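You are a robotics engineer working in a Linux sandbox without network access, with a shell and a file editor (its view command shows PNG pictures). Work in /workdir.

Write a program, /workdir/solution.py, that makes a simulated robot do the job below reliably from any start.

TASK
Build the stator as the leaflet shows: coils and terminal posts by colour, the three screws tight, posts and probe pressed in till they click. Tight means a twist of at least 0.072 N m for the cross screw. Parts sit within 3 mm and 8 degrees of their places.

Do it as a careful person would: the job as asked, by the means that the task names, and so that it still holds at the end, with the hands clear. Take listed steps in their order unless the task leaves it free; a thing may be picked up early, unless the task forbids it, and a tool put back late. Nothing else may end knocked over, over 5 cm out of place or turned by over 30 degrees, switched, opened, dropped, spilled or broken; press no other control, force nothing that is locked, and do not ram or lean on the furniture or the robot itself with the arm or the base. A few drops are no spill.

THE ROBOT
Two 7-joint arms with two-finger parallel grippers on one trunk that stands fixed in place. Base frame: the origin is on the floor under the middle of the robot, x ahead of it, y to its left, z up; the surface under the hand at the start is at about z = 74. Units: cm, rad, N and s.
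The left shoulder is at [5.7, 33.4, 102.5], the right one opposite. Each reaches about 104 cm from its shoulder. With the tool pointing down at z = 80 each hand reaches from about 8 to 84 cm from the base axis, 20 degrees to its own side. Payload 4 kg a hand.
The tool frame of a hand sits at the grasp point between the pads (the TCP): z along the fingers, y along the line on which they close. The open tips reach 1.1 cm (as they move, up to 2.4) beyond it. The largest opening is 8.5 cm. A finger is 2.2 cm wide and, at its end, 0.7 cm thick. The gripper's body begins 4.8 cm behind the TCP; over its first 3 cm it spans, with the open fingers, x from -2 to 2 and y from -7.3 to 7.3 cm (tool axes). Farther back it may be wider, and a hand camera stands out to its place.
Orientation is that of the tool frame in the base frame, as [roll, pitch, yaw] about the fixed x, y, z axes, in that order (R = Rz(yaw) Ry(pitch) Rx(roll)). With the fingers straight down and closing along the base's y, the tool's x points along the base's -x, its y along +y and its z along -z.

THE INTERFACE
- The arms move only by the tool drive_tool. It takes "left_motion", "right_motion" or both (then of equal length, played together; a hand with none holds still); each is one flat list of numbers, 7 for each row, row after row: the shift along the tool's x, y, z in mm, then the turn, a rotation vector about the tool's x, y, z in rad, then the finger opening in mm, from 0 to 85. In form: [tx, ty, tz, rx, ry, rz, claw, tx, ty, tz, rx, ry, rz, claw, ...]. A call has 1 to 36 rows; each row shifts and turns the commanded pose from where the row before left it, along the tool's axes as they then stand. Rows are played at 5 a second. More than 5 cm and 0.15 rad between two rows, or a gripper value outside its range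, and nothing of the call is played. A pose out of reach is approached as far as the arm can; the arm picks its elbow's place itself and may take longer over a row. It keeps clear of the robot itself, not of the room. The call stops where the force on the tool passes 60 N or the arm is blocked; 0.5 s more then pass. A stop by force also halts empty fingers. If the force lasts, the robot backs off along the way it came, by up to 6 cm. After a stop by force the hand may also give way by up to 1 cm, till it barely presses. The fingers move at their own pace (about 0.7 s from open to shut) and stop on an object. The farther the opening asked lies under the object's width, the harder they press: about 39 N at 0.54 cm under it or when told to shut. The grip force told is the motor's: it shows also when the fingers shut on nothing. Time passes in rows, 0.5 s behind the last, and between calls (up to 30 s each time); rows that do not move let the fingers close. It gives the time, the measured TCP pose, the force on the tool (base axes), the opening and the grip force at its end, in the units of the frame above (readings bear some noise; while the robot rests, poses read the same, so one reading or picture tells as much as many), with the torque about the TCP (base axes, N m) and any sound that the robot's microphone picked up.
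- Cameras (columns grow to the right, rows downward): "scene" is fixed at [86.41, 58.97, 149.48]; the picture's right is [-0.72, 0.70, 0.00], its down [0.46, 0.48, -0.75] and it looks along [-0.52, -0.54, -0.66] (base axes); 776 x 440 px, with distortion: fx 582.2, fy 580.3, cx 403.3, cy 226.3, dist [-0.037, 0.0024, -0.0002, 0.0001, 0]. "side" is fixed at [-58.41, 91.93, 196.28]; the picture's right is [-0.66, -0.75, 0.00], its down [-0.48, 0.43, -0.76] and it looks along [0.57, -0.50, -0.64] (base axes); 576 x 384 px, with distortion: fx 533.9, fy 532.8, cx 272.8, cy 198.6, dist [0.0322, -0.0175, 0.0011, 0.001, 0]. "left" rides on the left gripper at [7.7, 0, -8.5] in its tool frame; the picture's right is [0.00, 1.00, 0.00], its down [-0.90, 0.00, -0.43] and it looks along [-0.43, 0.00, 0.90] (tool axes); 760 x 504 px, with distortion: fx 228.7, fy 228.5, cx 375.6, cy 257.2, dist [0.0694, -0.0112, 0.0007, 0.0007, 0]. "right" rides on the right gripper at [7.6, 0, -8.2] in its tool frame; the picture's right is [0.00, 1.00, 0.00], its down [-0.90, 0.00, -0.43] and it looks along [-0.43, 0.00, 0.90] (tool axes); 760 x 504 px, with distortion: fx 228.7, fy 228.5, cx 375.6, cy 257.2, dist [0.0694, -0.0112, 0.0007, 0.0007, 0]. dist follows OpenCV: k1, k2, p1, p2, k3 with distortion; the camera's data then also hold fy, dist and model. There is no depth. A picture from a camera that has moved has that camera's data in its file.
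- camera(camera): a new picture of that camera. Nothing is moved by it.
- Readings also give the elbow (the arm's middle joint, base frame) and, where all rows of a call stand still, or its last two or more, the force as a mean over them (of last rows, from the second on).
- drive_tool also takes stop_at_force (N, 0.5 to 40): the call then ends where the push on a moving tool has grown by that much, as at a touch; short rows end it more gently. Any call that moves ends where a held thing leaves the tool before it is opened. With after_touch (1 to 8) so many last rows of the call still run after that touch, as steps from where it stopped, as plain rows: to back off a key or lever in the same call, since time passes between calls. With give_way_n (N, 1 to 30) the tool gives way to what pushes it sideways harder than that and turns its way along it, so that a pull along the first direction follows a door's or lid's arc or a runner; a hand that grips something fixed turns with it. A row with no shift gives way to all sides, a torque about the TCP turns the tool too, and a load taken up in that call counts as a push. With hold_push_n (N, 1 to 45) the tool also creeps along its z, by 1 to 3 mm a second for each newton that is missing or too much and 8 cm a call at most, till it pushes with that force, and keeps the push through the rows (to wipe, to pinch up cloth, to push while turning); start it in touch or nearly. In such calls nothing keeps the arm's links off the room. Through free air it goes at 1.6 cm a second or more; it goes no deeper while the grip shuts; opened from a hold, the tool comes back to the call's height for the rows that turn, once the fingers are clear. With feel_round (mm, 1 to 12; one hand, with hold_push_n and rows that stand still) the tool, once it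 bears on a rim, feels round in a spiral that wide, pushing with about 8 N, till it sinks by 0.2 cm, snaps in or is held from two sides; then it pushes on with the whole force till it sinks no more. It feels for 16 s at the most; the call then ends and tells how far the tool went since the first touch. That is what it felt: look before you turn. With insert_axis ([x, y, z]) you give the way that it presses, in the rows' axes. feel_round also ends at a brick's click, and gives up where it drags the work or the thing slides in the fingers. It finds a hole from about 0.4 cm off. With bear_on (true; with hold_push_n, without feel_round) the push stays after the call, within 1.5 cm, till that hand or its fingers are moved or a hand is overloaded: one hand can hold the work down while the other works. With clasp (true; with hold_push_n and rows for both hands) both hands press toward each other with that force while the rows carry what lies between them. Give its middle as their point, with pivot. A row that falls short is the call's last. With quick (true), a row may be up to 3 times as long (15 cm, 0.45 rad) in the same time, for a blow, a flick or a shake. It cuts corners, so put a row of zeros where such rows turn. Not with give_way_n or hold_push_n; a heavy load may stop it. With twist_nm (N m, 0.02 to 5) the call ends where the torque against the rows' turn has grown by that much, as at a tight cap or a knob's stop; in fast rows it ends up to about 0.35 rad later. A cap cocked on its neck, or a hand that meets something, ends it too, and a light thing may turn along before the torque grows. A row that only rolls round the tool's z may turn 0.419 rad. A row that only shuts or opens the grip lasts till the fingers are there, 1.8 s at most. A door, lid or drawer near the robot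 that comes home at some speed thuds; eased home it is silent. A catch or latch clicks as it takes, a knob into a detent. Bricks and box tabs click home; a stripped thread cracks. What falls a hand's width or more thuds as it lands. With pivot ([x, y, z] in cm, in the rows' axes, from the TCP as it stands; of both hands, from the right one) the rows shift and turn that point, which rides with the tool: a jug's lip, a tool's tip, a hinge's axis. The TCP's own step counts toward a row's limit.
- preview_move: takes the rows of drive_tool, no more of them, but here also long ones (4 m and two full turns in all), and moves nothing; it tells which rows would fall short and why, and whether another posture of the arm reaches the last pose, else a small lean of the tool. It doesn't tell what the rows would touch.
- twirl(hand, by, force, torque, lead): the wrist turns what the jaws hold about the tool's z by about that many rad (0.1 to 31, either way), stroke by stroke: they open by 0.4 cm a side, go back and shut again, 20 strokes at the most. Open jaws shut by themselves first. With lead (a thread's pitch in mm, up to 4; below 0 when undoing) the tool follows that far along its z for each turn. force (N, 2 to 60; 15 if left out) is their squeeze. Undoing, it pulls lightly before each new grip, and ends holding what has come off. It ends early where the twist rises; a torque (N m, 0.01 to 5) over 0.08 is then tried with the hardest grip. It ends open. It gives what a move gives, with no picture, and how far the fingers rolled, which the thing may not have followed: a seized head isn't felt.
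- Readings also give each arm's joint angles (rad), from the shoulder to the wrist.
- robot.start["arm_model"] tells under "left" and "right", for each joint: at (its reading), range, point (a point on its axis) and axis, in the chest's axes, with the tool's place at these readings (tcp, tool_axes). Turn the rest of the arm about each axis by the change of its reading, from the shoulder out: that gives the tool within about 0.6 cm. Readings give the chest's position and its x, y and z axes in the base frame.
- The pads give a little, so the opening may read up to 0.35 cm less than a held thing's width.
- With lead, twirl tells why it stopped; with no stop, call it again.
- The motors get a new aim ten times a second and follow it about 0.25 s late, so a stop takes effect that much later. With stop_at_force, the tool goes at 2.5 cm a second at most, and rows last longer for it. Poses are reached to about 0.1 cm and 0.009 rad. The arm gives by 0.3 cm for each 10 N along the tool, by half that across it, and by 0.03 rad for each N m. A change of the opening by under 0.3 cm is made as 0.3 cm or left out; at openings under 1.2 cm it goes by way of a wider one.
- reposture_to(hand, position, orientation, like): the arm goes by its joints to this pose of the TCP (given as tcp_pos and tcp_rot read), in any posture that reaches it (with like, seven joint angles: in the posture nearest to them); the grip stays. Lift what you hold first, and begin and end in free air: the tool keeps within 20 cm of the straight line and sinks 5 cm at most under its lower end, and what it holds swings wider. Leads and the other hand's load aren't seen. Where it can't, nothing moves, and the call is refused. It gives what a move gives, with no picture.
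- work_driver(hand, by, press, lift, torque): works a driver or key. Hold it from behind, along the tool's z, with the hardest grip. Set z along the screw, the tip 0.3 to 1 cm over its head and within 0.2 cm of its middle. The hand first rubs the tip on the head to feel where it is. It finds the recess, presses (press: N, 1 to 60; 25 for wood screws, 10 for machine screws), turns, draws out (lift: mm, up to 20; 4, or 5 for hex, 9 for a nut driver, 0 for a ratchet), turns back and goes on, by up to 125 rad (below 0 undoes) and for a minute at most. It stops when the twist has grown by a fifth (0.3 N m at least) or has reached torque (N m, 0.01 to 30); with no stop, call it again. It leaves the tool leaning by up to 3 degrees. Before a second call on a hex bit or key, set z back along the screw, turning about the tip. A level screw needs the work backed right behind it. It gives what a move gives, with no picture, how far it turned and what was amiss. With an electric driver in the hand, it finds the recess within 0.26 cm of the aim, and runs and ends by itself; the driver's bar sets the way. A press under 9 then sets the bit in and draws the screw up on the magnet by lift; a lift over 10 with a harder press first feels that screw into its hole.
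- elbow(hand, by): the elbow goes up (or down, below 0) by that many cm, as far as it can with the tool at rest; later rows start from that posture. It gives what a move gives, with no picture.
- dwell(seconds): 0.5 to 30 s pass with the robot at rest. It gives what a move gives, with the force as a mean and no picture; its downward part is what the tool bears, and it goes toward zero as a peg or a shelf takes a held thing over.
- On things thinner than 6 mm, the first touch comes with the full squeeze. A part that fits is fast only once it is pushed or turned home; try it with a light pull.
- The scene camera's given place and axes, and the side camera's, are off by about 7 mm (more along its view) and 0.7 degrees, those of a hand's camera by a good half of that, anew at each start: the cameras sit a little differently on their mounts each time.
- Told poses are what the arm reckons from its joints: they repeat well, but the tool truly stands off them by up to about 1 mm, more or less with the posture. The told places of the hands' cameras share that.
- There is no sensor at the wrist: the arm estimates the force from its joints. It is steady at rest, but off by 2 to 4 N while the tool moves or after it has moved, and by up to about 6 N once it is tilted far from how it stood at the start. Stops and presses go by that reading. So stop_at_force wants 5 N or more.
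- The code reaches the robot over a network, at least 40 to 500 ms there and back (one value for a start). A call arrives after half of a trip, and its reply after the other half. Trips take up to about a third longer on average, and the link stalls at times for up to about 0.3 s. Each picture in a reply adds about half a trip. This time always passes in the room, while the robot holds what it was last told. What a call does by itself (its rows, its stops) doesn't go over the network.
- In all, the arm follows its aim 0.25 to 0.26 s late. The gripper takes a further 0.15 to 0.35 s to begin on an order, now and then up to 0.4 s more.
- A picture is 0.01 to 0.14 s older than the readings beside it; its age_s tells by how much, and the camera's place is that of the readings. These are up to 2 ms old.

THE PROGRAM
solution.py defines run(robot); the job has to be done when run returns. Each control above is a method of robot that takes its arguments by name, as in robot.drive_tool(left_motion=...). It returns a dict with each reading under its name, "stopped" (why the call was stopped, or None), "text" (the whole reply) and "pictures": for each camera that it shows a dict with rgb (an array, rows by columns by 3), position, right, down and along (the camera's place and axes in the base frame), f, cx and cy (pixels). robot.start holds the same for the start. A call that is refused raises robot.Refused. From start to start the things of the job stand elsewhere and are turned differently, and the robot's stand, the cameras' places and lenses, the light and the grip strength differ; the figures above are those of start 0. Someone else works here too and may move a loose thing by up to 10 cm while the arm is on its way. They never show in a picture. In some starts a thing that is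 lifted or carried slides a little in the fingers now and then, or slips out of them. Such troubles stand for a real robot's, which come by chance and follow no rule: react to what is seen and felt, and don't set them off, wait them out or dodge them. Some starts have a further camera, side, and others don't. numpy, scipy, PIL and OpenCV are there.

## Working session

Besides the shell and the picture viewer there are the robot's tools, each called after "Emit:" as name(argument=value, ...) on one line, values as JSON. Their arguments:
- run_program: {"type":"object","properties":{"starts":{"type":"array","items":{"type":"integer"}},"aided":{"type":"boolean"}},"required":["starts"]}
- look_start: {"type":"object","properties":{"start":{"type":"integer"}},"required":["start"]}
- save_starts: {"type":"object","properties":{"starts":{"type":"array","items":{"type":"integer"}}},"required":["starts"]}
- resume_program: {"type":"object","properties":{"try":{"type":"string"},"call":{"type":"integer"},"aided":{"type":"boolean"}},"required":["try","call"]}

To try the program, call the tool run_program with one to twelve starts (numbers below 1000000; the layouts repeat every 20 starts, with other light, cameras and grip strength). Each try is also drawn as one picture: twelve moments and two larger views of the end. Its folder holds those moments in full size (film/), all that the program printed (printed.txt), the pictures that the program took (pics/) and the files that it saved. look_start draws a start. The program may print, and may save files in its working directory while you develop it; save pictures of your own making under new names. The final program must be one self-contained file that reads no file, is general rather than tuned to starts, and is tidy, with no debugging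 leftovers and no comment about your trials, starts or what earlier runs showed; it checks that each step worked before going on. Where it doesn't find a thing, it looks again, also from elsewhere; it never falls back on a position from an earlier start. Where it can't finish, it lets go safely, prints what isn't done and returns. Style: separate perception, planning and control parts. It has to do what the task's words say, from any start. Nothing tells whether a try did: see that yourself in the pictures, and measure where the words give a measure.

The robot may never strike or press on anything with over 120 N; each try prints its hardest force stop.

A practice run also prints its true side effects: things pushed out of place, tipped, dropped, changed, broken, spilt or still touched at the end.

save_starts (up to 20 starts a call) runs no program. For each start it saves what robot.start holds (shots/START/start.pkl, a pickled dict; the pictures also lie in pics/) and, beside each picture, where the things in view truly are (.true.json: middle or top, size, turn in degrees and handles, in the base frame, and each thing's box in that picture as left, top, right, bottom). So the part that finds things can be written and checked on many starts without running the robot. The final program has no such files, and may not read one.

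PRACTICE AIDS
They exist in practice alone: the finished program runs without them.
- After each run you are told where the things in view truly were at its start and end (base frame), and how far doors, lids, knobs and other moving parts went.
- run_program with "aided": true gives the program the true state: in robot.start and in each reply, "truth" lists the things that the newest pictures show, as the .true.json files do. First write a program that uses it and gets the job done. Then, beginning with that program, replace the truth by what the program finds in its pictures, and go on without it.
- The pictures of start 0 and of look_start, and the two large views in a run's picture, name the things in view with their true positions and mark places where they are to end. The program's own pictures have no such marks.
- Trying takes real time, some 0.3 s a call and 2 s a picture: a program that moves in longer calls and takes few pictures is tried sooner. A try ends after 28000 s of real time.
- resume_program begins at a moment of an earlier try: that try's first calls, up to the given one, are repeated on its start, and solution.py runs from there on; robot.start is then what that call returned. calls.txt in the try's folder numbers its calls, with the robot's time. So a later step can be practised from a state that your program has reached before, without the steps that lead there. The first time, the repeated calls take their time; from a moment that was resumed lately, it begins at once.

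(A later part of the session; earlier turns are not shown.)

```bash
cd /workdir; cat src/10_common.py src/30_planning.py
```

```text
"""Builds the stator of the leaflet: six coils, the ring, three screws, three posts and the probe.

Units are cm, rad, N and s. Poses are 4 x 4 matrices, in the base frame unless said otherwise.
The file has five parts: geometry, perception, planning, control and the job.
"""
import contextlib
import copy
import itertools
import re
import warnings
from collections import Counter
from dataclasses import dataclass, replace
from functools import partial

import cv2
import numpy as np
from scipy.sparse.csgraph import dijkstra
from scipy.spatial.transform import Rotation

# ======================================================================================
# Geometry: poses, and the shapes of the hand and the parts
# ======================================================================================

UP = np.array([0.0, 0.0, 1.0])
DOWN = np.diag([-1.0, 1.0, -1.0])
rad = np.radians


def frame(axes=np.eye(3), origin=(0, 0, 0)):
    pose = np.eye(4)
    pose[:3, :3] = axes
    pose[:3, 3] = origin
    return pose


def shift(x=0.0, y=0.0, z=0.0):
    return frame(origin=(x, y, z))


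def turn(x=0.0, y=0.0, z=0.0):
    return frame(cv2.Rodrigues(np.array([x, y, z], float))[0])


def step(six):
    """The pose of a shift and a rotation vector."""
    return shift(*six[:3]) @ turn(*six[3:])


def upright(x, y, z, yaw=0.0):
    return shift(x, y, z) @ turn(z=yaw)


def raised(pose, height):
    return shift(z=height) @ pose


def about(pivot, motion):
    """A motion carried out around a point."""
    return shift(*pivot) @ motion @ shift(*-np.asarray(pivot))


def leaned(pose, pivot, toward, angle):
    """The pose tipped about a pivot, so that what is above the pivot comes nearer to a point."""
    return about(pivot, turn(*(angle * unit(np.cross(UP, toward - pivot))))) @ pose


def along(axis, origin, hint=UP):
    """A frame with its z along the axis and its x as near to the hint as can be."""
    z = unit(axis)
    if abs(z @ unit(hint)) > 0.999:
        hint = np.roll(hint, 1)
    y = unit(np.cross(z, hint))
    return frame(np.c_[np.cross(y, z), y, z], origin)


def inverse(pose):
    return frame(pose[:3, :3].T, -pose[:3, :3].T @ pose[:3, 3])


def apply(pose, points):
    return np.asarray(points, float) @ pose[:3, :3].T + pose[:3, 3]


def unit(vectors):
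    vectors = np.asarray(vectors, float)
    return vectors / np.maximum(np.linalg.norm(vectors, axis=-1, keepdims=True), 1e-9)


def polar(radius, angle, z=0.0):
    return np.stack(np.broadcast_arrays(radius * np.cos(angle), radius * np.sin(angle), z), -1)


def wrap(angle):
    return (angle + np.pi) % (2 * np.pi) - np.pi


def yaw_of(pose):
    return np.arctan2(pose[1, 0], pose[0, 0])


def distance(a, b):
    """Level distance between points."""
    return np.linalg.norm(np.asarray(a, float)[..., :2] - np.asarray(b, float)[..., :2], axis=-1)


def angle_between(a, b):
    return np.arccos(np.clip(unit(a) @ unit(b), -1, 1))


def rotation_between(a, b):
    """The rotation vector from pose a to pose b, in the axes of a."""
    return Rotation.from_matrix(a[:3, :3].T @ b[:3, :3]).as_rotvec()


def apart(a, b):
    """Distance and angle between two poses."""
    return np.linalg.norm(a[:3, 3] - b[:3, 3]), np.linalg.norm(rotation_between(a, b))


def between(a, b, count):
    """Evenly spaced poses after a, up to b."""
    rotation = rotation_between(a, b)
    return [shift(*(t * (b[:3, 3] - a[:3, 3]))) @ a @ turn(*(t * rotation))
            for t in np.arange(1, count + 1) / count]


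def solid(outline, low, high):
    """The planes (normal, offset) of an upright prism over a convex anticlockwise outline."""
    outline = np.asarray(outline, float)[:, :2]
    sides = np.roll(outline, -1, 0) - outline
    normals = unit(np.c_[sides[:, 1], -sides[:, 0], np.zeros(len(sides))])
    return np.c_[np.r_[normals, [-UP, UP]], np.r_[(normals[:, :2] * outline).sum(1), -low, high]]


def box(low, high):
    return solid([high[:2], (low[0], high[1]), low[:2], (high[0], low[1])], low[2], high[2])


def drum(centre, radius, low, high):
    return solid(centre + polar(1.02 * radius, np.arange(12) * np.pi / 6), low, high)


def placed(pose, solids):
    turned = [planes[:, :3] @ pose[:3, :3].T for planes in solids]
    return [np.c_[normals, planes[:, 3] + normals @ pose[:3, 3]] for normals, planes in zip(turned, solids)]


def place_balls(poses, balls):
    poses = np.reshape(poses, (-1, 4, 4))
    centres = balls[:, :3] @ poses[:, :3, :3].transpose(0, 2, 1) + poses[:, None, :3, 3]
    return np.concatenate([centres, np.broadcast_to(balls[:, 3:], centres.shape[:2] + (1,))], 2)


def room_from(solids, points):
    """About how far each point lies outside the nearest solid."""
    room = np.full(np.shape(points)[:-1], np.inf)
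    for planes in solids:
        room = np.minimum(room, (points @ planes[:, :3].T - planes[:, 3]).max(-1))
    return room


def crosses(solids, eye, points, slack=0.0):
    """Which lines from the eye to the points pass through a solid."""
    ways = np.asarray(points, float) - eye
    crossed = np.zeros(ways.shape[:-1], bool)
    for planes in solids:
        rates = ways @ planes[:, :3].T
        times = (planes[:, 3] + slack - planes[:, :3] @ eye) / np.where(np.abs(rates) < 1e-9, 1e-9, rates)
        entering = rates <= -1e-9
        crossed |= np.where(entering, times, 0).max(-1) < np.where(entering, 1, times).min(-1).clip(max=1)
    return crossed


PAD_HALF_WIDTH, PAD_THICKNESS, PAD_LENGTH, WIDEST = 1.1, 0.72, 3.75, 8.5


def fingertip(gap):
    """How far the tips reach beyond the TCP at an opening."""
    return 2.42 + 0.869 * (np.sqrt(5.715 ** 2 - (gap / 2 - 0.364) ** 2) - 5.703)


# The housing's frame lies on the bench under the stator's axis, with the probe's pillar on x.
# Seated coils share that axis; the seated ring shares the frame, lifted onto the pillars.
PLATE_HALF, PLATE_TOP, RIM_TOP, PILLAR_TOP = 7.3, 1.2, 3.86, 6.5
POCKETS = {"red": rad([0, 180]), "yellow": rad([60, 240]), "blue": rad([120, 300])}
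EARS, EAR_CIRCLE = rad([35, 145, 270]), 6.1
SOCKETS = {"blue": rad(90), "red": rad(210), "yellow": rad(330)}
SOCKET_CIRCLE, SOCKET_TOP = 4.4, 1.87
PROBE_HOLE = np.array([6.3, 0.0, 5.45])
RING_INNER, RING_OUTER, RING_TOP = 3.51, 5.21, 0.8
COIL_INNER, COIL_OUTER, COIL_TOP, PIN_CIRCLE, PIN_TOP = 2.04, 4.63, 5.17, 4.3, 6.2
COIL_MIDDLE = np.array([3.3, 0.0, 3.0])
# A coil's yoke and shoe: inner and outer radius, half angle, and the heights between which the caps lie.
YOKE = (3.89, COIL_OUTER, rad(26.6), (0, 0.55, 4.32, COIL_TOP))
SHOE = (COIL_INNER, 2.35, rad(24.5), (0, 0.6, 4.3, 4.95))
COIL_WIDTH, COIL_GRIP, COIL_SEAT = 2.77, 3.4, 1.3
RACK_LENGTH, RACK_WIDTH, RACK_TOP, RACK_FLOOR = 24.7, 3.4, 1.3, 0.4
RACK_HOLES = np.array([(3.6 * k, 0, RACK_TOP) for k in range(-3, 4)])
LEAFLET_WIDTH, LEAFLET_FOOT, LEAFLET_TOP = 42.0, np.array([-9.4, 0, 0]), np.array([5.4, 0, 26.5])
BENCH, BENCH_COLOUR = 74.0, (0.81, 1.0, 0.86)


@dataclass(frozen=True)
class Peg:
    """A turned part. Its frame has the origin at the tip and z towards the head.

    A section is (from, to, radius, material). Waist is where a hand grips it crosswise, and neck is
    how far the fingertips reach down when a hand takes it by the head. It lies with its middle
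    at a height above the bench, and tilted by lean.
    """
    name: str
    sections: tuple
    waist: float
    neck: float
    height: float = 0.7
    lean: float = 0.0

    @property
    def length(self):
        return self.sections[-1][1]

    @property
    def radius(self):
        return max(section[2] for section in self.sections)

    @property
    def middle(self):
        return np.array([0.0, 0.0, self.length / 2])

    def width(self, first, last):
        """The greatest diameter between two heights."""
        return 2 * max(radius for low, high, radius, _ in self.sections if low < last and high > first)


SCREW = Peg("screw", ((0, 1.6, 0.21, "steel"), (1.6, 2.0, 0.43, "steel")), -0.15, 1.3, 0.335, rad(9))
PROBE = Peg("probe", ((0, 2.4, 0.28, "steel"), (2.4, 3.0, 0.7, "steel"), (3.0, 5.4, 0.62, "green")), 1.05, 4.4)
POSTS = {colour: Peg(colour + " post", ((0, 0.9, 0.25, "brass"), (0.9, 2.5, 0.7, colour),
                                        (2.5, 2.75, 0.45, "brass"), (2.75, 3.4, 0.25, "brass")), -0.33, 1.35)
         for colour in SOCKETS}
DRIVER = Peg("screwdriver", ((0, 1.5, 0.27, "dark"), (1.5, 10.2, 0.27, "steel"), (10.2, 12.7, 1.33, "yellow"),
                             (12.7, 14.5, 1.36, "dark"), (14.5, 18.85, 1.62, "dark"), (18.85, 20.4, 1.68, "yellow")),
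             12.3, 13.8, 1.17, rad(3.3))


class Setback(Exception):
    """A step didn't work; it may be tried again."""


class Refusal(Setback):
    """The robot wouldn't make a move."""


class Missing(Setback):
    """A thing isn't anywhere to be seen."""


class Lost(Setback):
    """A thing has got away, from where it was last."""

    def __init__(self, thing):
        super().__init__(f"the {thing.kind.name} has got away")
        self.thing = thing


# ======================================================================================
# Planning: what the arms can reach, what is in their way, and how to get there
# ======================================================================================

class Kinematics:
    """One arm's model. All methods work on many postures at once."""

    def __init__(self, model, chest):
        self.zero = np.array(model["at"])
        self.low, self.high = np.array(model["range"]).T + np.array([[0.1], [-0.1]])
        self.low[[3, 5]], self.high[0] = (0.22, 0.15), 1.22
        self.points = apply(chest, model["point"])
        self.axes = unit(np.array(model["axis"]) @ chest[:3, :3].T)
        tool_axes = Rotation.from_matrix(np.array(model["tool_axes"]).T).as_matrix()
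        self.tool = chest @ frame(tool_axes, model["tcp"])
        self.shoulder = self.points[1]
        self.column = np.array([[*(self.shoulder - depth * UP), 5.5] for depth in (0, 8, 16, 24)])

    def forward(self, joints):
        """The joints' places and axes, and the tool's pose."""
        angles = np.atleast_2d(joints) - self.zero
        moved = np.tile(np.eye(4), (len(angles), 1, 1))
        points, axes = [], []
        for angle, point, axis in zip(angles.T, self.points, self.axes):
            points.append(moved[:, :3, :3] @ point + moved[:, :3, 3])
            axes.append(moved[:, :3, :3] @ axis)
            cross = np.cross(np.eye(3), axis)
            link = np.tile(np.eye(4), (len(angles), 1, 1))
            link[:, :3, :3] += (np.sin(angle)[:, None, None] * cross
                                + (1 - np.cos(angle))[:, None, None] * (cross @ cross))
            link[:, :3, 3] = point - link[:, :3, :3] @ point
            moved = moved @ link
        return np.stack(points, 1), np.stack(axes, 1), moved @ self.tool

    def solve(self, poses, seeds, rounds=30):
        """Postures near the seeds that reach the poses, and which of them do."""
        joints = np.clip(np.atleast_2d(seeds), self.low, self.high)
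        poses = np.broadcast_to(poses, (len(joints), 4, 4))
        for count in range(rounds + 1):
            points, axes, tools = self.forward(joints)
            twist = Rotation.from_matrix(poses[:, :3, :3] @ tools[:, :3, :3].transpose(0, 2, 1))
            error = np.c_[(poses[:, :3, 3] - tools[:, :3, 3]) / 30, twist.as_rotvec()]
            if count == rounds:
                return joints, np.linalg.norm(error, axis=1) < 0.002
            columns = np.concatenate([np.cross(axes, tools[:, None, :3, 3] - points) / 30, axes], 2)
            jacobian = columns.transpose(0, 2, 1)
            damping = 1e-4 + 0.05 * (error ** 2).sum(1)
            pseudo = columns @ np.linalg.inv(jacobian @ columns + damping[:, None, None] * np.eye(6))
            ease = -0.3 * self.strain(joints)[1] * (count < rounds - 8)
            change = ease + (pseudo @ (error - (jacobian @ ease[..., None])[..., 0])[..., None])[..., 0]
            change /= np.maximum(1, np.abs(change).max(1, keepdims=True) / 0.5)
            joints = np.clip(joints + change, self.low, self.high)

    def carry(self, places, seeds):
        """Postures that bring the tool to places with the wrist left as in the seeds, and which do."""
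        joints, moving = np.array(seeds), [0, 1, 3]
        for _ in range(12):
            points, axes, tools = self.forward(joints)
            error = places - tools[:, :3, 3]
            columns = np.cross(axes, tools[:, None, :3, 3] - points)[:, moving]
            system = columns @ columns.transpose(0, 2, 1) + 30 * np.eye(3)
            joints[:, moving] += np.clip(np.linalg.solve(system, columns @ error[..., None])[..., 0], -0.3, 0.3)
            joints = np.clip(joints, self.low, self.high)
        return joints, np.linalg.norm(error, axis=1) < 4

    def strain(self, joints):
        """How far the elbow is swung out and joints crowd their limits; also the gradient."""
        over = np.maximum(joints - self.high + 0.35, 0) - np.maximum(self.low + 0.35 - joints, 0)
        swing = joints * [0, 0, 1, 0, 0, 0, 0]
        return (2 * over ** 2 + 0.25 * swing ** 2).sum(-1), 4 * over + 0.5 * swing

    def seeds(self, pose):
        """Elbow-up postures that face the pose, with the wrist turned various ways."""
        wrist = apply(pose, [0, 0, -31]) - self.points[0]
        heading = np.clip(np.arctan2(wrist[1], wrist[0]) * np.sign(self.axes[0, 2]), -2, 2)
        rolls = (0,) if pose[2, 2] < -0.8 else (-1.7, 1.7)
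        return np.array([[heading, 0.7, 0, 1.5, roll, 1.1, spin] for roll in rolls for spin in (-2, 0, 2)])

    def links(self, joints):
        """Balls (x, y, z, radius) along the upper arm and forearm."""
        points = self.forward(joints)[0]
        centres = np.stack([points[:, a] + t * (points[:, b] - points[:, a])
                            for a, b in ((1, 3), (3, 5)) for t in np.linspace(0.2, 1, 5)], 1)
        return np.concatenate([centres, np.full(centres.shape[:2] + (1,), 5.5)], 2)


def hand_balls(gap):
    """Balls (x, y, z, radius) that cover the hand and wrist, in the tool frame."""
    tip, half, skin = fingertip(gap), gap / 2, PAD_THICKNESS / 2
    finger = [(x, half + skin, tip - z, skin)
              for x in np.linspace(-1, 1, 4) * (PAD_HALF_WIDTH - skin) for z in (skin, 1.0, 1.7, 2.4)]
    finger += [(0, half + 0.8, tip - 3.9, 1.3), (0, half + 1.5, tip - 5.4, 1.7),
               (0, 3.3 + gap / 4, -5.5, 2.0), (0, 4.0 + gap / 7, -8.0, 2.0), (0, 1.6, -7.0, 2.3),
               (7.8, 1.2, -9.0, 2.6)]
    wrist = [(0, 0, z, 4.8) for z in (-12, -16, -20, -25, -30)] + [(6, 0, -17, 3.5), (4.5, 0, -10.5, 2.4)]
    return np.r_[finger, np.array(finger) * [1, -1, 1, 1], wrist]


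class Surroundings:
    """What an arm has to keep clear of: the bench, convex solids and the other arm's balls."""

    def __init__(self, bench, solids, balls):
        self.bench, self.solids, self.balls = bench, solids, balls

    def with_balls(self, balls):
        return Surroundings(self.bench, self.solids, np.r_[self.balls, balls])

    def clearance(self, balls):
        """The least room that each set of balls has."""
        centres, radii = balls[..., :3], balls[..., 3]
        room = room_from(self.solids, centres)
        if len(self.balls):
            squares = ((centres ** 2).sum(-1)[..., None] - 2 * centres @ self.balls[:, :3].T
                       + (self.balls[:, :3] ** 2).sum(-1))
            room = np.minimum(room, (np.sqrt(np.maximum(squares, 0)) - self.balls[:, 3]).min(-1))
        above = centres[..., 2] - self.bench + np.where(radii < 0.5, 1.0, 0.0)
        return (np.minimum(room, above) - radii).min(-1)


class Planner:
    """Finds postures and routes for one arm, as it stands, in given surroundings."""

    def __init__(self, kinematics, joints, surroundings):
        self.kinematics, self.joints, self.surroundings = kinematics, joints, surroundings

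    def hand_room(self, poses, gap):
        return self.surroundings.clearance(place_balls(poses, hand_balls(gap)))

    def arm_is_clear(self, joints):
        return (self.surroundings.clearance(self.kinematics.links(joints)) > 2) & (np.abs(joints[:, 2]) < 1.6)

    def postures(self, poses):
        """The easiest posture for each pose and its cost, which is infinite out of reach."""
        arm = self.kinematics
        best, costs = np.tile(self.joints, (len(poses), 1)), np.full(len(poses), np.inf)
        near = [k for k, pose in enumerate(poses)
                if np.linalg.norm(apply(pose, [0, 0, -31]) - arm.shoulder) < 73.6]
        if not near:
            return best, costs
        seeds = [np.r_[arm.seeds(poses[k]), [self.joints]] for k in near]
        owners = np.repeat(near, [len(group) for group in seeds])
        joints, reached = arm.solve(np.array(poses)[owners], np.concatenate(seeds))
        reached &= self.arm_is_clear(joints)
        cost = arm.strain(joints)[0] + 0.04 * np.abs(joints - self.joints).sum(1)
        for owner, posture, value in zip(owners[reached], joints[reached], cost[reached]):
            if value < costs[owner]:
                best[owner], costs[owner] = posture, value
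        return best, costs

    def stroke_costs(self, strokes):
        """Postures and costs for strokes: lists of poses, passed in line from the first on."""
        if not len(strokes):
            return np.zeros((0, 7)), np.zeros(0)
        strokes = np.array(strokes)
        postures, costs = self.postures(strokes[:, 0])
        alive = np.flatnonzero(np.isfinite(costs))
        joints = postures[alive]
        for poses in strokes[alive, 1:].transpose(1, 0, 2, 3) if len(alive) else ():
            joints, reached = self.kinematics.solve(poses, joints, 14)
            costs[alive] += np.where(reached & self.arm_is_clear(joints), self.kinematics.strain(joints)[0], np.inf)
        return postures, costs

    def descents(self, tools, gaps, height):
        """Postures at a height above tool poses, and what it costs to go down from there."""
        room = np.array([self.hand_room(tool, gap)[0] for tool, gap in zip(tools, gaps)])
        postures, costs = np.tile(self.joints, (len(tools), 1)), np.full(len(tools), np.inf)
        free = np.flatnonzero(room > 0.03)
        postures[free], costs[free] = self.stroke_costs([[raised(tools[k], height), tools[k]] for k in free])
        return postures, costs + 0.8 * ramp(room, 1.2, 0)

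    def way_is_clear(self, joints, tools, balls, margin):
        """Whether a way keeps its margin, or at least as much room as there is at its ends."""
        room = self.surroundings.clearance(np.concatenate(
            [place_balls(tools, balls), self.kinematics.links(joints)], 1))
        gone = [np.linalg.norm(tools[:, :3, 3] - end[:3, 3], axis=1) for end in tools[[0, -1]]]
        wanted = np.minimum(room[0] + 0.2 * gone[0], room[-1] + 0.2 * gone[1]) - 0.2
        return bool((room >= np.minimum(margin, wanted)).all())

    def hop_is_clear(self, first, last, balls, margin):
        """Whether the arm may go by its joints from one posture to another."""
        count = int(8 + 12 * np.abs(last - first).max())
        joints = np.linspace(first, last, count)
        tools = self.kinematics.forward(joints)[2]
        path = tools[:, :3, 3]
        return (np.linalg.norm(path - np.linspace(path[0], path[-1], count), axis=1).max() < 16
                and path[:, 2].min() > path[[0, -1], 2].min() - 3.5
                and self.way_is_clear(joints, tools, balls, margin))

    def line_is_clear(self, first, last, balls, margin):
        """Whether the tool may go straight from one pose to another."""
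        length, angle = apart(first, last)
        tools, joints = [first] + between(first, last, int(max(length / 2.5, angle / 0.15)) + 1), [self.joints]
        for tool in tools[1:]:
            posture, reached = self.kinematics.solve(tool, joints[-1], 8)
            if not reached[0]:
                return False
            joints.append(posture[0])
        return self.way_is_clear(np.array(joints), np.array(tools), balls, margin)

    def detours(self, goal):
        """Postures between the present one and the goal, higher up or to the side."""
        arm = self.kinematics
        ends = arm.forward([self.joints, goal])[2][:, :3, 3]
        outward = np.array([0, np.sign(arm.shoulder[1]), 0])
        places, seeds = [], []
        for t in np.linspace(0, 1, 7):
            place = ends[0] + t * (ends[1] - ends[0])
            back = unit((arm.shoulder - place) * [1, 1, 0])
            for lift, draw, side in ((0, 0, 0), (3, 0, 0), (1, 9, 0), (1, -9, 0), (1, -17, 0), (7, 0, 0), (13, 0, 0),
                                     (8, 8, 0), (10, 0, 16), (22, 0, 0), (22, 14, 0), (22, -12, 0)):
                places.append(place + lift * UP + draw * back + side * outward)
                seeds.append(self.joints + t * (goal - self.joints))
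        seeds = np.array(seeds)
        seeds[:, 5] = np.maximum(seeds[:, 5], 0.7)
        stops, reached = arm.carry(np.array(places), seeds)
        return stops[reached]

    def lanes(self, goal):
        """Postures all along the way and beside it, with the tool as high and as turned as at either end."""
        seeds = np.array([self.joints, goal])
        tools = self.kinematics.forward(seeds)[2]
        ends = tools[:, :3, 3]
        spots = ends[0] + grid(*[np.arange(-96, 97, 8.0)] * 2, 0)
        spots = np.r_[ends, spots[distance(spots[:, None], np.linspace(*ends, 12)).min(1) < 17]]
        stops = [(frame(tool[:3, :3], (*spot[:2], z)), seed) for tool, seed in zip(tools, seeds) if tool[2, 2] < -0.6
                 for z in np.unique(ends[:, 2].round(1)) for spot in spots]
        if not stops:
            return seeds[:0]
        postures, reached = self.kinematics.solve(*map(np.array, zip(*stops)), 20)
        return postures[reached & self.arm_is_clear(postures)]

    def hop_costs(self, nodes, risk):
        """What hops between postures cost: their time, or with a load their time and length weighed by risk."""
        times = 2.8 * np.abs(nodes[:, None] - nodes).max(2)
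        if not risk:
            return 1.1 + times
        costs, places = np.zeros_like(times), self.kinematics.forward(nodes)[2][:, :3, 3]
        for k, node in enumerate(nodes):
            joints = node + np.array([1, 3, 5])[:, None, None] / 6 * (nodes[k:] - node)
            risks = risk(self.kinematics.forward(joints.reshape(-1, 7))[2]).reshape(3, -1).mean(0)
            lengths = np.linalg.norm(places[k:] - places[k], axis=1)
            costs[k:, k] = costs[k, k:] = 0.3 + (0.2 + times[k, k:] + 0.12 * lengths) * (0.15 + risks)
        return costs

    def route(self, goal, balls, margin, risk=None):
        """Postures that lead to the goal posture by clear hops, or None. Hops are tested as they come in question."""
        stops = np.r_[self.detours(goal), self.lanes(goal)] if risk else self.detours(goal)
        room = self.surroundings.clearance(place_balls(self.kinematics.forward(np.r_[[goal], stops])[2], balls))
        nodes = np.r_[[self.joints, goal], stops[room[1:] > margin]]
        costs, clear = self.hop_costs(nodes, risk), {}
        for _ in range(1500):
            following, path = dijkstra(costs, indices=1, return_predecessors=True)[1], [0]
            if following[0] < 0:
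                break
            while path[-1] != 1:
                path.append(following[path[-1]])
            for hop in sorted(zip(path, path[1:]), key=min):
                clear[hop] = hop in clear or self.hop_is_clear(*nodes[list(hop)], balls, margin)
                if not clear[hop]:
                    costs[hop] = costs[hop[::-1]] = np.inf
                    break
            else:
                return nodes[path[1:]]
        return None
```

```bash
cd /workdir; cat src/32_tasks.py src/40_control.py
```

```text
HOVER, CARRY, BACK_OFF = 8.0, 3.0, 5.0
# How far a hand may lean, and by how much that is turned aside from the way to its shoulder.
LEANS = rad([(0, 0), (7, 0), (13, 0), (20, 0), (27, 0), (10, 75), (10, -75), (20, 75), (20, -75)])


@dataclass
class Grasp:
    """The tool's pose in a part's frame once shut on it, the part's width there, and the opening before.

    A low grasp has its fingertips so near the bench that they first feel for it; then it may sidle towards the part.
    Slack is doubt about the width. For a lengthwise grasp it doesn't matter which end is which.
    Fingers that shut on nothing try again, deeper by the reserve.
    """
    tool: np.ndarray
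    width: float
    opening: float
    cost: float = 0.0
    low: bool = False
    slack: float = 0.0
    sidle: float = 0.0
    lengthwise: bool = False
    reserve: float = 0.0


def radial_grasps(angle, inner, outer, tips, leans=(0,)):
    """Grasps from above across a curved part, between two radii."""
    width = outer - inner
    return [Grasp(turn(z=angle) @ upright(inner + width / 2, 0, tips, yaw) @ turn(y=lean) @ frame(DOWN)
                  @ shift(z=-fingertip(width)), width, width + 1.1, 8 * abs(lean))
            for yaw in (-np.pi / 2, np.pi / 2) for lean in leans]


COIL_GRASPS = radial_grasps(0, COIL_OUTER - COIL_WIDTH, COIL_OUTER, COIL_GRIP, rad([0, -9, 9]))
RING_GRASPS = [grasp for angle in rad([0, 68, 112, 180, 235, 305])
               for grasp in radial_grasps(angle, np.sqrt(RING_INNER ** 2 - PAD_HALF_WIDTH ** 2), RING_OUTER, 0.15)]


def low_grasps(thing, ground, held, width, opening, toward, leans):
    """Grasps with the fingertips down at the bench; the hand leans toward a point, for more reach or room.

    Ground is a frame on the bench between the pads, which must reach past the held points of the thing.
    """
    centre, held = ground[:3, 3], apply(thing.pose, held)
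    corners = [(x * PAD_HALF_WIDTH, y * (opening / 2 + PAD_THICKNESS), fingertip(opening))
               for x in (-1, 1) for y in (-1, 1)]
    grasps = []
    for flip, (lean, aside) in itertools.product((0, np.pi), leans):
        tool = ground @ turn(z=flip) @ frame(DOWN) @ shift(z=-fingertip(width))
        tool = leaned(tool, np.r_[centre[:2], held[:, 2].max()], apply(about(centre, turn(z=aside)), toward), lean)
        tool = raised(tool, centre[2] + 0.08 - apply(tool, corners)[:, 2].min())
        depth = fingertip(width) - apply(inverse(tool), held)[:, 2].max()
        if depth > 0.15:
            grasps.append(Grasp(inverse(thing.pose) @ tool, width, opening, 4 * lean + ramp(depth, 0.4, 0), True))
    return grasps


def below(thing, station):
    """A frame on the bench below a height on a lying peg, with x towards its head."""
    return thing.pose @ inverse(thing.kind.rest) @ shift(x=station - thing.kind.peg.length / 2)


def footing(thing):
    """The height of what a lying peg or coil rests on."""
    if thing.kind.peg:
        return below(thing, 0)[2, 3]
    return apply(thing.pose, np.r_[COIL_CORNERS, COIL_CORNERS + COIL_TOP * UP])[:, 2].min()


def cross_grasps(thing, station, play, shoulder, leans):
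    """Grasps across a lying peg, with the pads' middle at a height on it."""
    peg = thing.kind.peg
    low, high, radius, _ = max((section for section in peg.sections
                                if section[0] < station + 0.8 and section[1] > station - 0.8), key=lambda s: s[2])
    if peg.width(station - PAD_HALF_WIDTH - 0.1, station + PAD_HALF_WIDTH + 0.1) > 2 * radius + 0.2:
        return []
    held = np.clip(station + 0.7 * (peg is SCREW), low, high)
    return low_grasps(thing, below(thing, station), [held * UP], 2 * radius, 2 * radius + play, shoulder, leans)


def toppled_grasps(thing, shoulder):
    """Grasps across a coil that has fallen over. A hand that leans toward the pin can stand it up again."""
    held = [(COIL_MIDDLE[0], 0, 2.8)]
    middle, corners = apply(thing.pose, held[0]), apply(thing.pose, COIL_CORNERS + 2.8 * UP)
    ground = upright(*middle[:2], footing(thing), np.arctan2(thing.pose[1, 2], thing.pose[0, 2]))
    sides = apply(inverse(ground), corners)[:, 1]
    ground = ground @ shift(y=(sides.min() + sides.max()) / 2)
    ways = ((apply(ground, (50, 0, 0)), rad([(15, 0), (25, 0), (35, 0), (45, 0)])), (shoulder, LEANS))
    return [replace(grasp, cost=0.3 * grasp.cost, slack=0.4) for toward, leans in ways
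            for grasp in low_grasps(thing, ground, held, 3.45, 5.5, toward, leans)]


def waist_grasps(thing, shoulder):
    """Grasps of a lying peg that leave its head free for the other hand."""
    peg = thing.kind.peg
    return cross_grasps(thing, peg.waist, 1.1, shoulder, LEANS[:1] if peg is SCREW else LEANS[:2])


def head_grasp(peg, lean):
    """The grasp from beyond a peg's head. A leaning hand holds it nearer the pads' lower corner."""
    width = peg.width(peg.neck, peg.neck + PAD_LENGTH)
    tool = shift(z=peg.neck) @ turn(y=lean) @ frame(DOWN) @ shift(np.clip(2 * lean, -0.5, 0.5), 0, -fingertip(width))
    return Grasp(tool, width, width + 1.3, 8 * abs(lean), reserve=0.25)


def spun(grasp, count=12):
    """A grasp of a peg, from all sides."""
    return [replace(grasp, tool=turn(z=yaw) @ grasp.tool) for yaw in np.arange(count) * 2 * np.pi / count]


def any_grasps(thing, shoulder):
    """All the ways to take a thing up as it lies or stands."""
    peg = thing.kind.peg
    if thing.kind is RING:
        return RING_GRASPS
    if not peg:
        return COIL_GRASPS if thing.stands else toppled_grasps(thing, shoulder)
    if thing.stands:
        return [grasp for lean in rad([0, -10, 10, -20, 20]) for grasp in spun(head_grasp(peg, lean))]
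    if peg is DRIVER:
        return [replace(grasp, cost=grasp.cost + 0.25 * abs(station - peg.waist))
                for station in (peg.waist, 16.6, 8.8, 6.0, 3.2)
                for grasp in cross_grasps(thing, station, 1.3, shoulder, LEANS)]
    return [grasp for station in np.arange(-0.3, peg.length + 0.5, 0.45)
            for grasp in cross_grasps(thing, station, 0.8, shoulder, LEANS)]


def end_grasps(thing, shoulder):
    """Grasps from end to end, for a peg or coil that lies along something. They may be askew and off the middle."""
    if thing.stands or thing.kind is SCREWDRIVER:
        return []
    peg = thing.kind.peg
    ends = np.array([0 * UP, peg.length * UP] if peg else [(COIL_MIDDLE[0], 0, z) for z in (0, 5.7)])
    first, last = apply(thing.pose, ends)
    middle = upright(*(first + last)[:2] / 2, footing(thing), np.arctan2(*(last - first)[1::-1]) + np.pi / 2)
    length, doubt, grasps = ends[1, 2], 0 if peg else 0.5, []
    for skew, side in itertools.product((0, -0.3, 0.3, -0.6, 0.6), (0, -0.6, 0.6, -1.3, 1.3)):
        width = length * np.cos(skew) + (0.5 if peg else 2.0) * abs(skew)
        grasps += [replace(grasp, cost=grasp.cost + 1 + abs(side) + 2 * abs(skew), slack=doubt + 0.4 * abs(skew),
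                           sidle=0.7 * abs(side), lengthwise=True)
                   for grasp in low_grasps(thing, middle @ turn(z=skew) @ shift(x=side), ends, width,
                                           min(width + 1.3 + doubt, WIDEST), shoulder, LEANS[:5])]
    return grasps


def restings(kind, by_head):
    """How a thing may be left on the bench, best first, with its middle over the origin and the bench at zero.

    A peg that is held by its head is left aslant on its tip, to lie down.
    """
    poses = [shift(z=0.1) @ turn(y=0.3)] if by_head else [guise.rest for guise in (kind, *kind.toppled)]
    return [shift(*apply(pose, kind.middle) * [-1, -1, 0]) @ pose for pose in poses]


@dataclass
class Transfer:
    """A way for an arm to take a thing up, with the posture above it; then perhaps a goal and its posture."""
    cost: float
    arm: object
    thing: Thing
    grasp: Grasp
    first: np.ndarray
    goal: int = None
    last: np.ndarray = None


def plan_picks(arm, planner, thing, grasps):
    """The ways for an arm to take a thing up, best first. Those like one that was tried in vain come late."""
    tools = [thing.pose @ grasp.tool for grasp in grasps if not thing.defies_grip]
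    postures, costs = planner.descents(tools, [grasp.opening for grasp in grasps], HOVER)
    costs += [sum(1.0 * all(np.less(apart(tool, vain), (1.5, 0.4))) for vain in thing.tried[1:]) for tool in tools]
    return sorted((Transfer(cost + grasp.cost, arm, thing, grasp, posture)
                   for grasp, posture, cost in zip(grasps, postures, costs) if np.isfinite(cost)),
                  key=lambda pick: pick.cost)


def plan_placing(picks, planner, goals):
    """The best of the picks that can be brought to one of some goals, or None."""
    pairs = list(itertools.product(picks, range(len(goals))))
    postures, costs = planner.descents([goals[k] @ pick.grasp.tool for pick, k in pairs],
                                       [pick.grasp.width + 0.5 for pick, _ in pairs], HOVER)
    return cheapest(replace(pick, cost=pick.cost + cost + 0.04 * np.abs(posture - pick.first).sum(), goal=k,
                            last=posture) for (pick, k), posture, cost in zip(pairs, postures, costs))


def cheapest(plans):
    return min((plan for plan in plans if plan and np.isfinite(plan.cost)), key=lambda plan: plan.cost, default=None)


@dataclass
class Stance:
    """A pose of the tool, and the posture in which the arm comes to it or above it."""
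    cost: float
    arm: object
    tool: np.ndarray
    posture: np.ndarray


def plan_stance(arm, planner, tools, gap, height, costs=0.0):
    """The best of some poses for the tool to come down to from a height."""
    postures, more = planner.descents(tools, [gap] * len(tools), height)
    best = np.argmin(more + costs)
    return Stance((more + costs)[best], arm, tools[best], postures[best])


def plan_poke(arm, planner, point, tip, gap, height, heading=0.0):
    """The best way to bring a tip, given in the tool frame, down on a point, leaning as little as can be."""
    for lean in rad(np.r_[0:17:2, 22, 28]):
        tools = [leaned(upright(*point, yaw) @ frame(DOWN) @ shift(*-tip), point, planner.kinematics.shoulder, lean)
                 for yaw in heading + np.arange(12) * np.pi / 6]
        stance = plan_stance(arm, planner, tools, gap, height, 30 * lean)
        if np.isfinite(stance.cost):
            break
    return stance


def viewpoints(arm, planner, target, depth):
    """For each of twelve yaws, the best stance to look down on a point from."""
    leans = np.array([0, 0.25, 0.5])
    poses = [leaned(upright(*target, yaw) @ frame(DOWN) @ shift(-4, 0, -depth), target, planner.kinematics.shoulder,
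                    lean) for yaw in np.arange(12) * np.pi / 6 for lean in leans]
    postures, costs = planner.postures(poses)
    costs = np.where(planner.hand_room(poses, 4.0) > 2.5, costs, np.inf).reshape(12, -1) + 2 * leans
    return [Stance(costs.flat[k], arm, poses[k], postures[k]) for k in np.arange(12) * len(leans) + costs.argmin(1)]


def views_all_round(stances, roll):
    """Up to three of twelve viewpoints whose yaws differ widely, in the order of least turning from a roll."""
    triples = [[stance for stance in (stances[(first + k * apart_by) % 12] for k in range(3))
                if np.isfinite(stance.cost)] for first in range(12) for apart_by in (3, 4)]

    def cost(triple):
        rolls = [stance.posture[6] for stance in triple]
        return sum(stance.cost - 3 for stance in triple) + 0.05 * (max(rolls, default=0) - min(rolls, default=0))

    return sorted(min(triples, key=cost), key=lambda stance: -stance.posture[6] * np.sign(roll))


@dataclass
class Meeting:
    """Where a peg stands upright between a level hand at its waist and a hand at its head."""
    pose: np.ndarray
    waist: Grasp
    level: Stance
    head: Grasp
    above: Stance


def plan_meeting(giver, level, taker, above, kind, waist, head, spots):
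    """Plans a handover over one of some (x, y, z, cost), given both arms with their planners and grasps."""
    facing = turn(z=-np.arctan2(waist.tool[1, 2], waist.tool[0, 2]))
    height = (facing @ waist.tool)[2, 3]
    poses = np.array([upright(x, y, z - height, heading) for x, y, z, _ in spots
                      for heading in np.arange(16) * np.pi / 8])
    tools, extra = poses @ facing @ waist.tool, np.repeat(np.array(spots)[:, 3], 16)
    inward = -tools[:, 1, 2] * np.sign(level.kinematics.shoulder[1])
    roomy = np.flatnonzero((inward > 0.6) & (level.hand_room(tools, waist.opening) > 2.5)
                           & (level.surroundings.clearance(place_balls(poses, kind.balls)) > 2.5))
    postures, costs = level.stroke_costs([[tools[k], tools[k] @ shift(z=-BACK_OFF)] for k in roomy])
    costs += extra[roomy] + 0.6 * ramp(postures[:, 5], 0.9, 0.3)
    for index in np.argsort(costs)[:np.isfinite(costs).sum()]:
        pose, stance = poses[roomy[index]], Stance(costs[index], giver, tools[roomy[index]], postures[index])
        balls = np.r_[level.kinematics.links(stance.posture)[0] + [0, 0, 0, 4],
                      place_balls(stance.tool, hand_balls(waist.width))[0]]
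        beside = Planner(above.kinematics, above.joints, above.surroundings.with_balls(balls))
        heads = [pose @ turn(z=side * np.pi / 2) @ head.tool for side in (-1, 1)]
        other = plan_stance(taker, beside, heads, head.opening, HOVER)
        if np.isfinite(other.cost):
            return Meeting(pose @ facing, waist, stance, head, other)
    return None


# ======================================================================================
# Control: the arms' moves
# ======================================================================================

class Rig:
    """The robot's two arms, kept up to date with every reply."""

    def __init__(self, robot):
        self.robot, self.clicks, self.clock = robot, 0, 0.0
        chest = frame(np.array(robot.start["chest axes"]).T, robot.start["chest position"])
        self.left, self.right = (Arm(self, name, Kinematics(robot.start["arm_model"][name], chest))
                                 for name in ("left", "right"))
        self.arms = (self.left, self.right)
        for arm in self.arms:
            arm.note(robot.start)
            arm.claw = min(arm.gap, WIDEST)

    def call(self, control, **arguments):
        """Uses a control, counts the clicks that are heard, and notices a load that is gone."""
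        try:
            reply = getattr(self.robot, control)(**arguments)
        except self.robot.Refused as refusal:
            raise Refusal(str(refusal)) from refusal
        self.clicks += bool(re.search(r"heard:.*(snap|click)", reply["text"]))
        self.clock = reply.get("clock") or self.clock
        for arm in self.arms:
            arm.note(reply)
        for arm in self.arms:
            slipped = f"({arm.name} hand): the held thing left" in (reply["stopped"] or "")
            if arm.load and (slipped or arm.gap < arm.claw + 0.2):
                thing, arm.load = arm.held, None
                raise Lost(thing)
        return reply


class Arm:
    def __init__(self, rig, name, kinematics):
        self.rig, self.name, self.kinematics, self.mount = rig, name, kinematics, Mount()
        self.pose = self.joints = self.force = self.gap = self.claw = None
        self.load = None

    @property
    def other(self):
        return self.rig.right if self is self.rig.left else self.rig.left

    def note(self, reply):
        def reading(key):
            return np.array(reply[f"{self.name}_{key}"], float)

        if f"{self.name}_tcp_pos" in reply:
            self.pose = frame(Rotation.from_euler("xyz", reading("tcp_rot")).as_matrix(), reading("tcp_pos"))
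            self.joints, self.force = reading("joint angles"), reading("ft_force")
            self.gap = float(reading("finger_gap"))

    @property
    def held(self):
        """The load, whose own pose is kept in the tool frame, in the base frame."""
        return Thing(self.load.kind, self.pose @ self.load.pose)

    @property
    def holds_head(self):
        return self.load.kind.peg is not None and self.load.pose[2, 2] < -0.8

    def tool_for(self, pose):
        """The tool's pose that brings the load to a pose."""
        return pose @ inverse(self.load.pose)

    def cover(self):
        """Balls that cover the hand and its load, in the tool frame."""
        loads = [place_balls(self.load.pose, self.load.kind.balls)[0]] if self.load else []
        return np.concatenate([hand_balls(self.gap)] + loads)

    def balls(self):
        return np.r_[self.kinematics.column, self.kinematics.links(self.joints)[0],
                     place_balls(self.pose, self.cover())[0]]

    def look(self):
        picture = self.rig.call("camera", camera=self.name)["pictures"][self.name]
        view = View(picture, self.pose, self.gap, self.mount)
        return view.behind(placed(self.other.pose, hand_solids(self.other.gap)))

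    def drive(self, poses, claw=None, **options):
        """Passes through poses, a row for each. Gives the last reply."""
        if claw is not None:
            self.claw = float(np.clip(claw, 0, WIDEST))
        rows = [[*(10 * (inverse(a) @ b)[:3, 3]), *rotation_between(a, b), 10 * self.claw]
                for a, b in zip([self.pose] + poses, poses)]
        for first in range(0, len(rows), 36):
            motion = [float(value) for row in rows[first:first + 36] for value in row]
            reply = self.rig.call("drive_tool", **{self.name + "_motion": motion}, **options)
            if reply["stopped"]:
                break
        return reply

    def glide(self, goal, pace=3.0, claw=None, **options):
        """Goes in a straight line, by at most pace in a row."""
        length, angle = apart(self.pose, goal)
        return self.drive(between(self.pose, goal, int(max(length / pace, angle / 0.12)) + 1), claw, **options)

    def settle(self, goal, tolerance=0.06):
        """Takes out what is left between the tool's pose and a goal in free air."""
        for _ in range(2):
            length, angle = apart(self.pose, goal)
            if length < tolerance and angle < 0.012:
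                break
            self.glide(goal, 1.0)

    def rise(self, height):
        self.glide(raised(self.pose, height), 2.0)

    def touch(self, tool, first, last, up=UP):
        """Feels its way down between two heights over a tool pose, and gives the height where that ends."""
        if not self.glide(shift(*first * up) @ tool, 1.0, stop_at_force=9)["stopped"]:
            self.settle(shift(*first * up) @ tool)
            self.glide(shift(*last * up) @ tool, 0.15, stop_at_force=6)
        return (self.pose - tool)[:3, 3] @ up

    def push(self, force, rows, **options):
        """Bears straight down with a force."""
        return self.drive([self.pose] * rows, hold_push_n=force, insert_axis=(-self.pose[2, :3]).tolist(), **options)

    def grip(self, claw):
        """Moves the fingers alone and gives the opening that they come to."""
        self.drive([self.pose] * 2, claw)
        return self.gap

    def close_on(self, grasp):
        """Grips hard, and tells whether what the fingers found is as wide as expected."""
        doubt = 0.12 + 0.11 * grasp.width + grasp.slack
        if self.grip(grasp.width - doubt - 0.65) < grasp.width - doubt and grasp.reserve:
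            note("DEEPER", self.gap)
            self.grip(grasp.width + 0.8)
            self.glide(self.pose @ shift(z=grasp.reserve + 0.1), 0.15, stop_at_force=6)
            self.grip(grasp.width - doubt - 0.65)
        return abs(self.gap - grasp.width) < doubt

    def hop(self, joints, goal=None, halvings=4):
        """Goes by the joints to a planned posture. A way that is refused is halved, and short bits are driven."""
        goal = self.kinematics.forward(joints)[2][0] if goal is None else goal
        with warnings.catch_warnings():
            warnings.simplefilter("ignore")
            angles = Rotation.from_matrix(goal[:3, :3]).as_euler("xyz")
        try:
            return self.rig.call("reposture_to", hand=self.name, position=goal[:3, 3].tolist(),
                                 orientation=angles.tolist(), like=joints.tolist())
        except Refusal:
            if not halvings or np.abs(joints - self.joints).max() < 0.3:
                return self.glide(goal, stop_at_force=15)
        reply = self.hop((self.joints + joints) / 2, halvings=halvings - 1)
        return reply if reply["stopped"] else self.hop(joints, goal, halvings - 1)


class Mover:
    """Takes the arms about the bench without touching anything."""

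    def __init__(self, rig, scene):
        self.rig, self.scene = rig, scene

    def planner(self, arm, without=None, alone=True):
        """Alone, it plans as if the other arm had made way."""
        balls = arm.other.kinematics.column if alone else arm.other.balls()
        solids = self.scene.solids(without) + self.scene.unseen()
        return Planner(arm.kinematics, arm.joints, Surroundings(self.scene.bench, solids, balls))

    @staticmethod
    def berth(arm):
        return shift(34, 47 * np.sign(arm.kinematics.shoulder[1]), 105) @ frame(DOWN)

    def is_parked(self, arm):
        return np.linalg.norm((arm.pose - self.berth(arm))[:3, 3]) < 6

    def handiest(self, plans):
        """The best of some plans, or None; it takes time to change arms."""
        return cheapest(replace(plan, cost=plan.cost + 0.3 * (not self.is_parked(plan.arm.other)))
                        for plan in plans if plan)

    def park(self, arm):
        pose = self.berth(arm)
        if not self.is_parked(arm):
            poses = [pose @ turn(z=yaw) for yaw in np.arange(8) * np.pi / 4]
            postures, costs = self.planner(arm).postures(poses)
            self.travel(arm, poses[np.argmin(costs)], postures[np.argmin(costs)])

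    def send(self, arm, pose, posture=None):
        """Travels once the other arm has made way."""
        self.park(arm.other)
        self.travel(arm, pose, posture)

    def go_over(self, stance, height):
        if stance is None or not np.isfinite(stance.cost):
            raise Setback("a place is out of reach")
        self.send(stance.arm, raised(stance.tool, height), stance.posture)

    def travel(self, arm, pose, posture=None):
        """Goes to a pose, straight where that is near and clear, else by the joints."""
        planner = self.planner(arm, alone=False)
        if posture is None:
            (posture,), (cost,) = planner.postures([pose])
            if not np.isfinite(cost):
                raise Setback("a place is out of reach")
        near = apart(arm.pose, pose)[0] < 12 and np.abs(posture - arm.joints).max() < 0.5
        for margin in (1.5 if arm.load else 2.5, 0.8, 0.0):
            straight = planner.line_is_clear(arm.pose, pose, arm.cover(), 0.6 * margin)
            route = None if near and straight else planner.route(posture, arm.cover(), margin, self.drop_risk(arm))
            if route is not None:
                for joints in route[:-1]:
                    self.unhindered(arm.hop(joints))
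                self.unhindered(arm.hop(posture, pose))
                break
            if straight:
                self.unhindered(arm.glide(pose))
                break
        if apart(arm.pose, pose)[0] > 1.5:
            raise Setback(f"the {arm.name} arm finds no way")

    def drop_risk(self, arm):
        """For an arm with a load, a function that tells how bad it would be to lose that at some tool poses."""
        return arm.load and (lambda tools: self.scene.risk(tools[:, :3, :3] @ arm.load.middle + tools[:, :3, 3]))

    def over_bare_bench(self, arm, tip, costs):
        """Holds a tip, given in the tool frame, over one free spot after another, and yields each.

        Costs is a function that rates spots.
        """
        spots = self.scene.free_spots(5)
        remote = 3 * np.maximum(distance(spots, arm.kinematics.shoulder) - 62, 0)
        for spot in spots[np.argsort(costs(spots) + remote)[:60:12]]:
            stance = plan_poke(arm, self.planner(arm), spot, tip, arm.gap, CARRY)
            if np.isfinite(stance.cost):
                self.go_over(stance, CARRY)
                yield spot

    def skim(self, arm, spots):
        """Takes the load straight and level to the first of some spots that has a clear way."""
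        planner = self.planner(arm, alone=False)
        for spot in spots:
            goal = shift(*(spot - arm.held.middle)[:2]) @ arm.pose
            if planner.line_is_clear(arm.pose, goal, arm.cover(), 1.0):
                self.unhindered(arm.glide(goal))
                break

    @staticmethod
    def unhindered(reply):
        if reply["stopped"]:
            raise Setback("a move was stopped: " + reply["stopped"])
```

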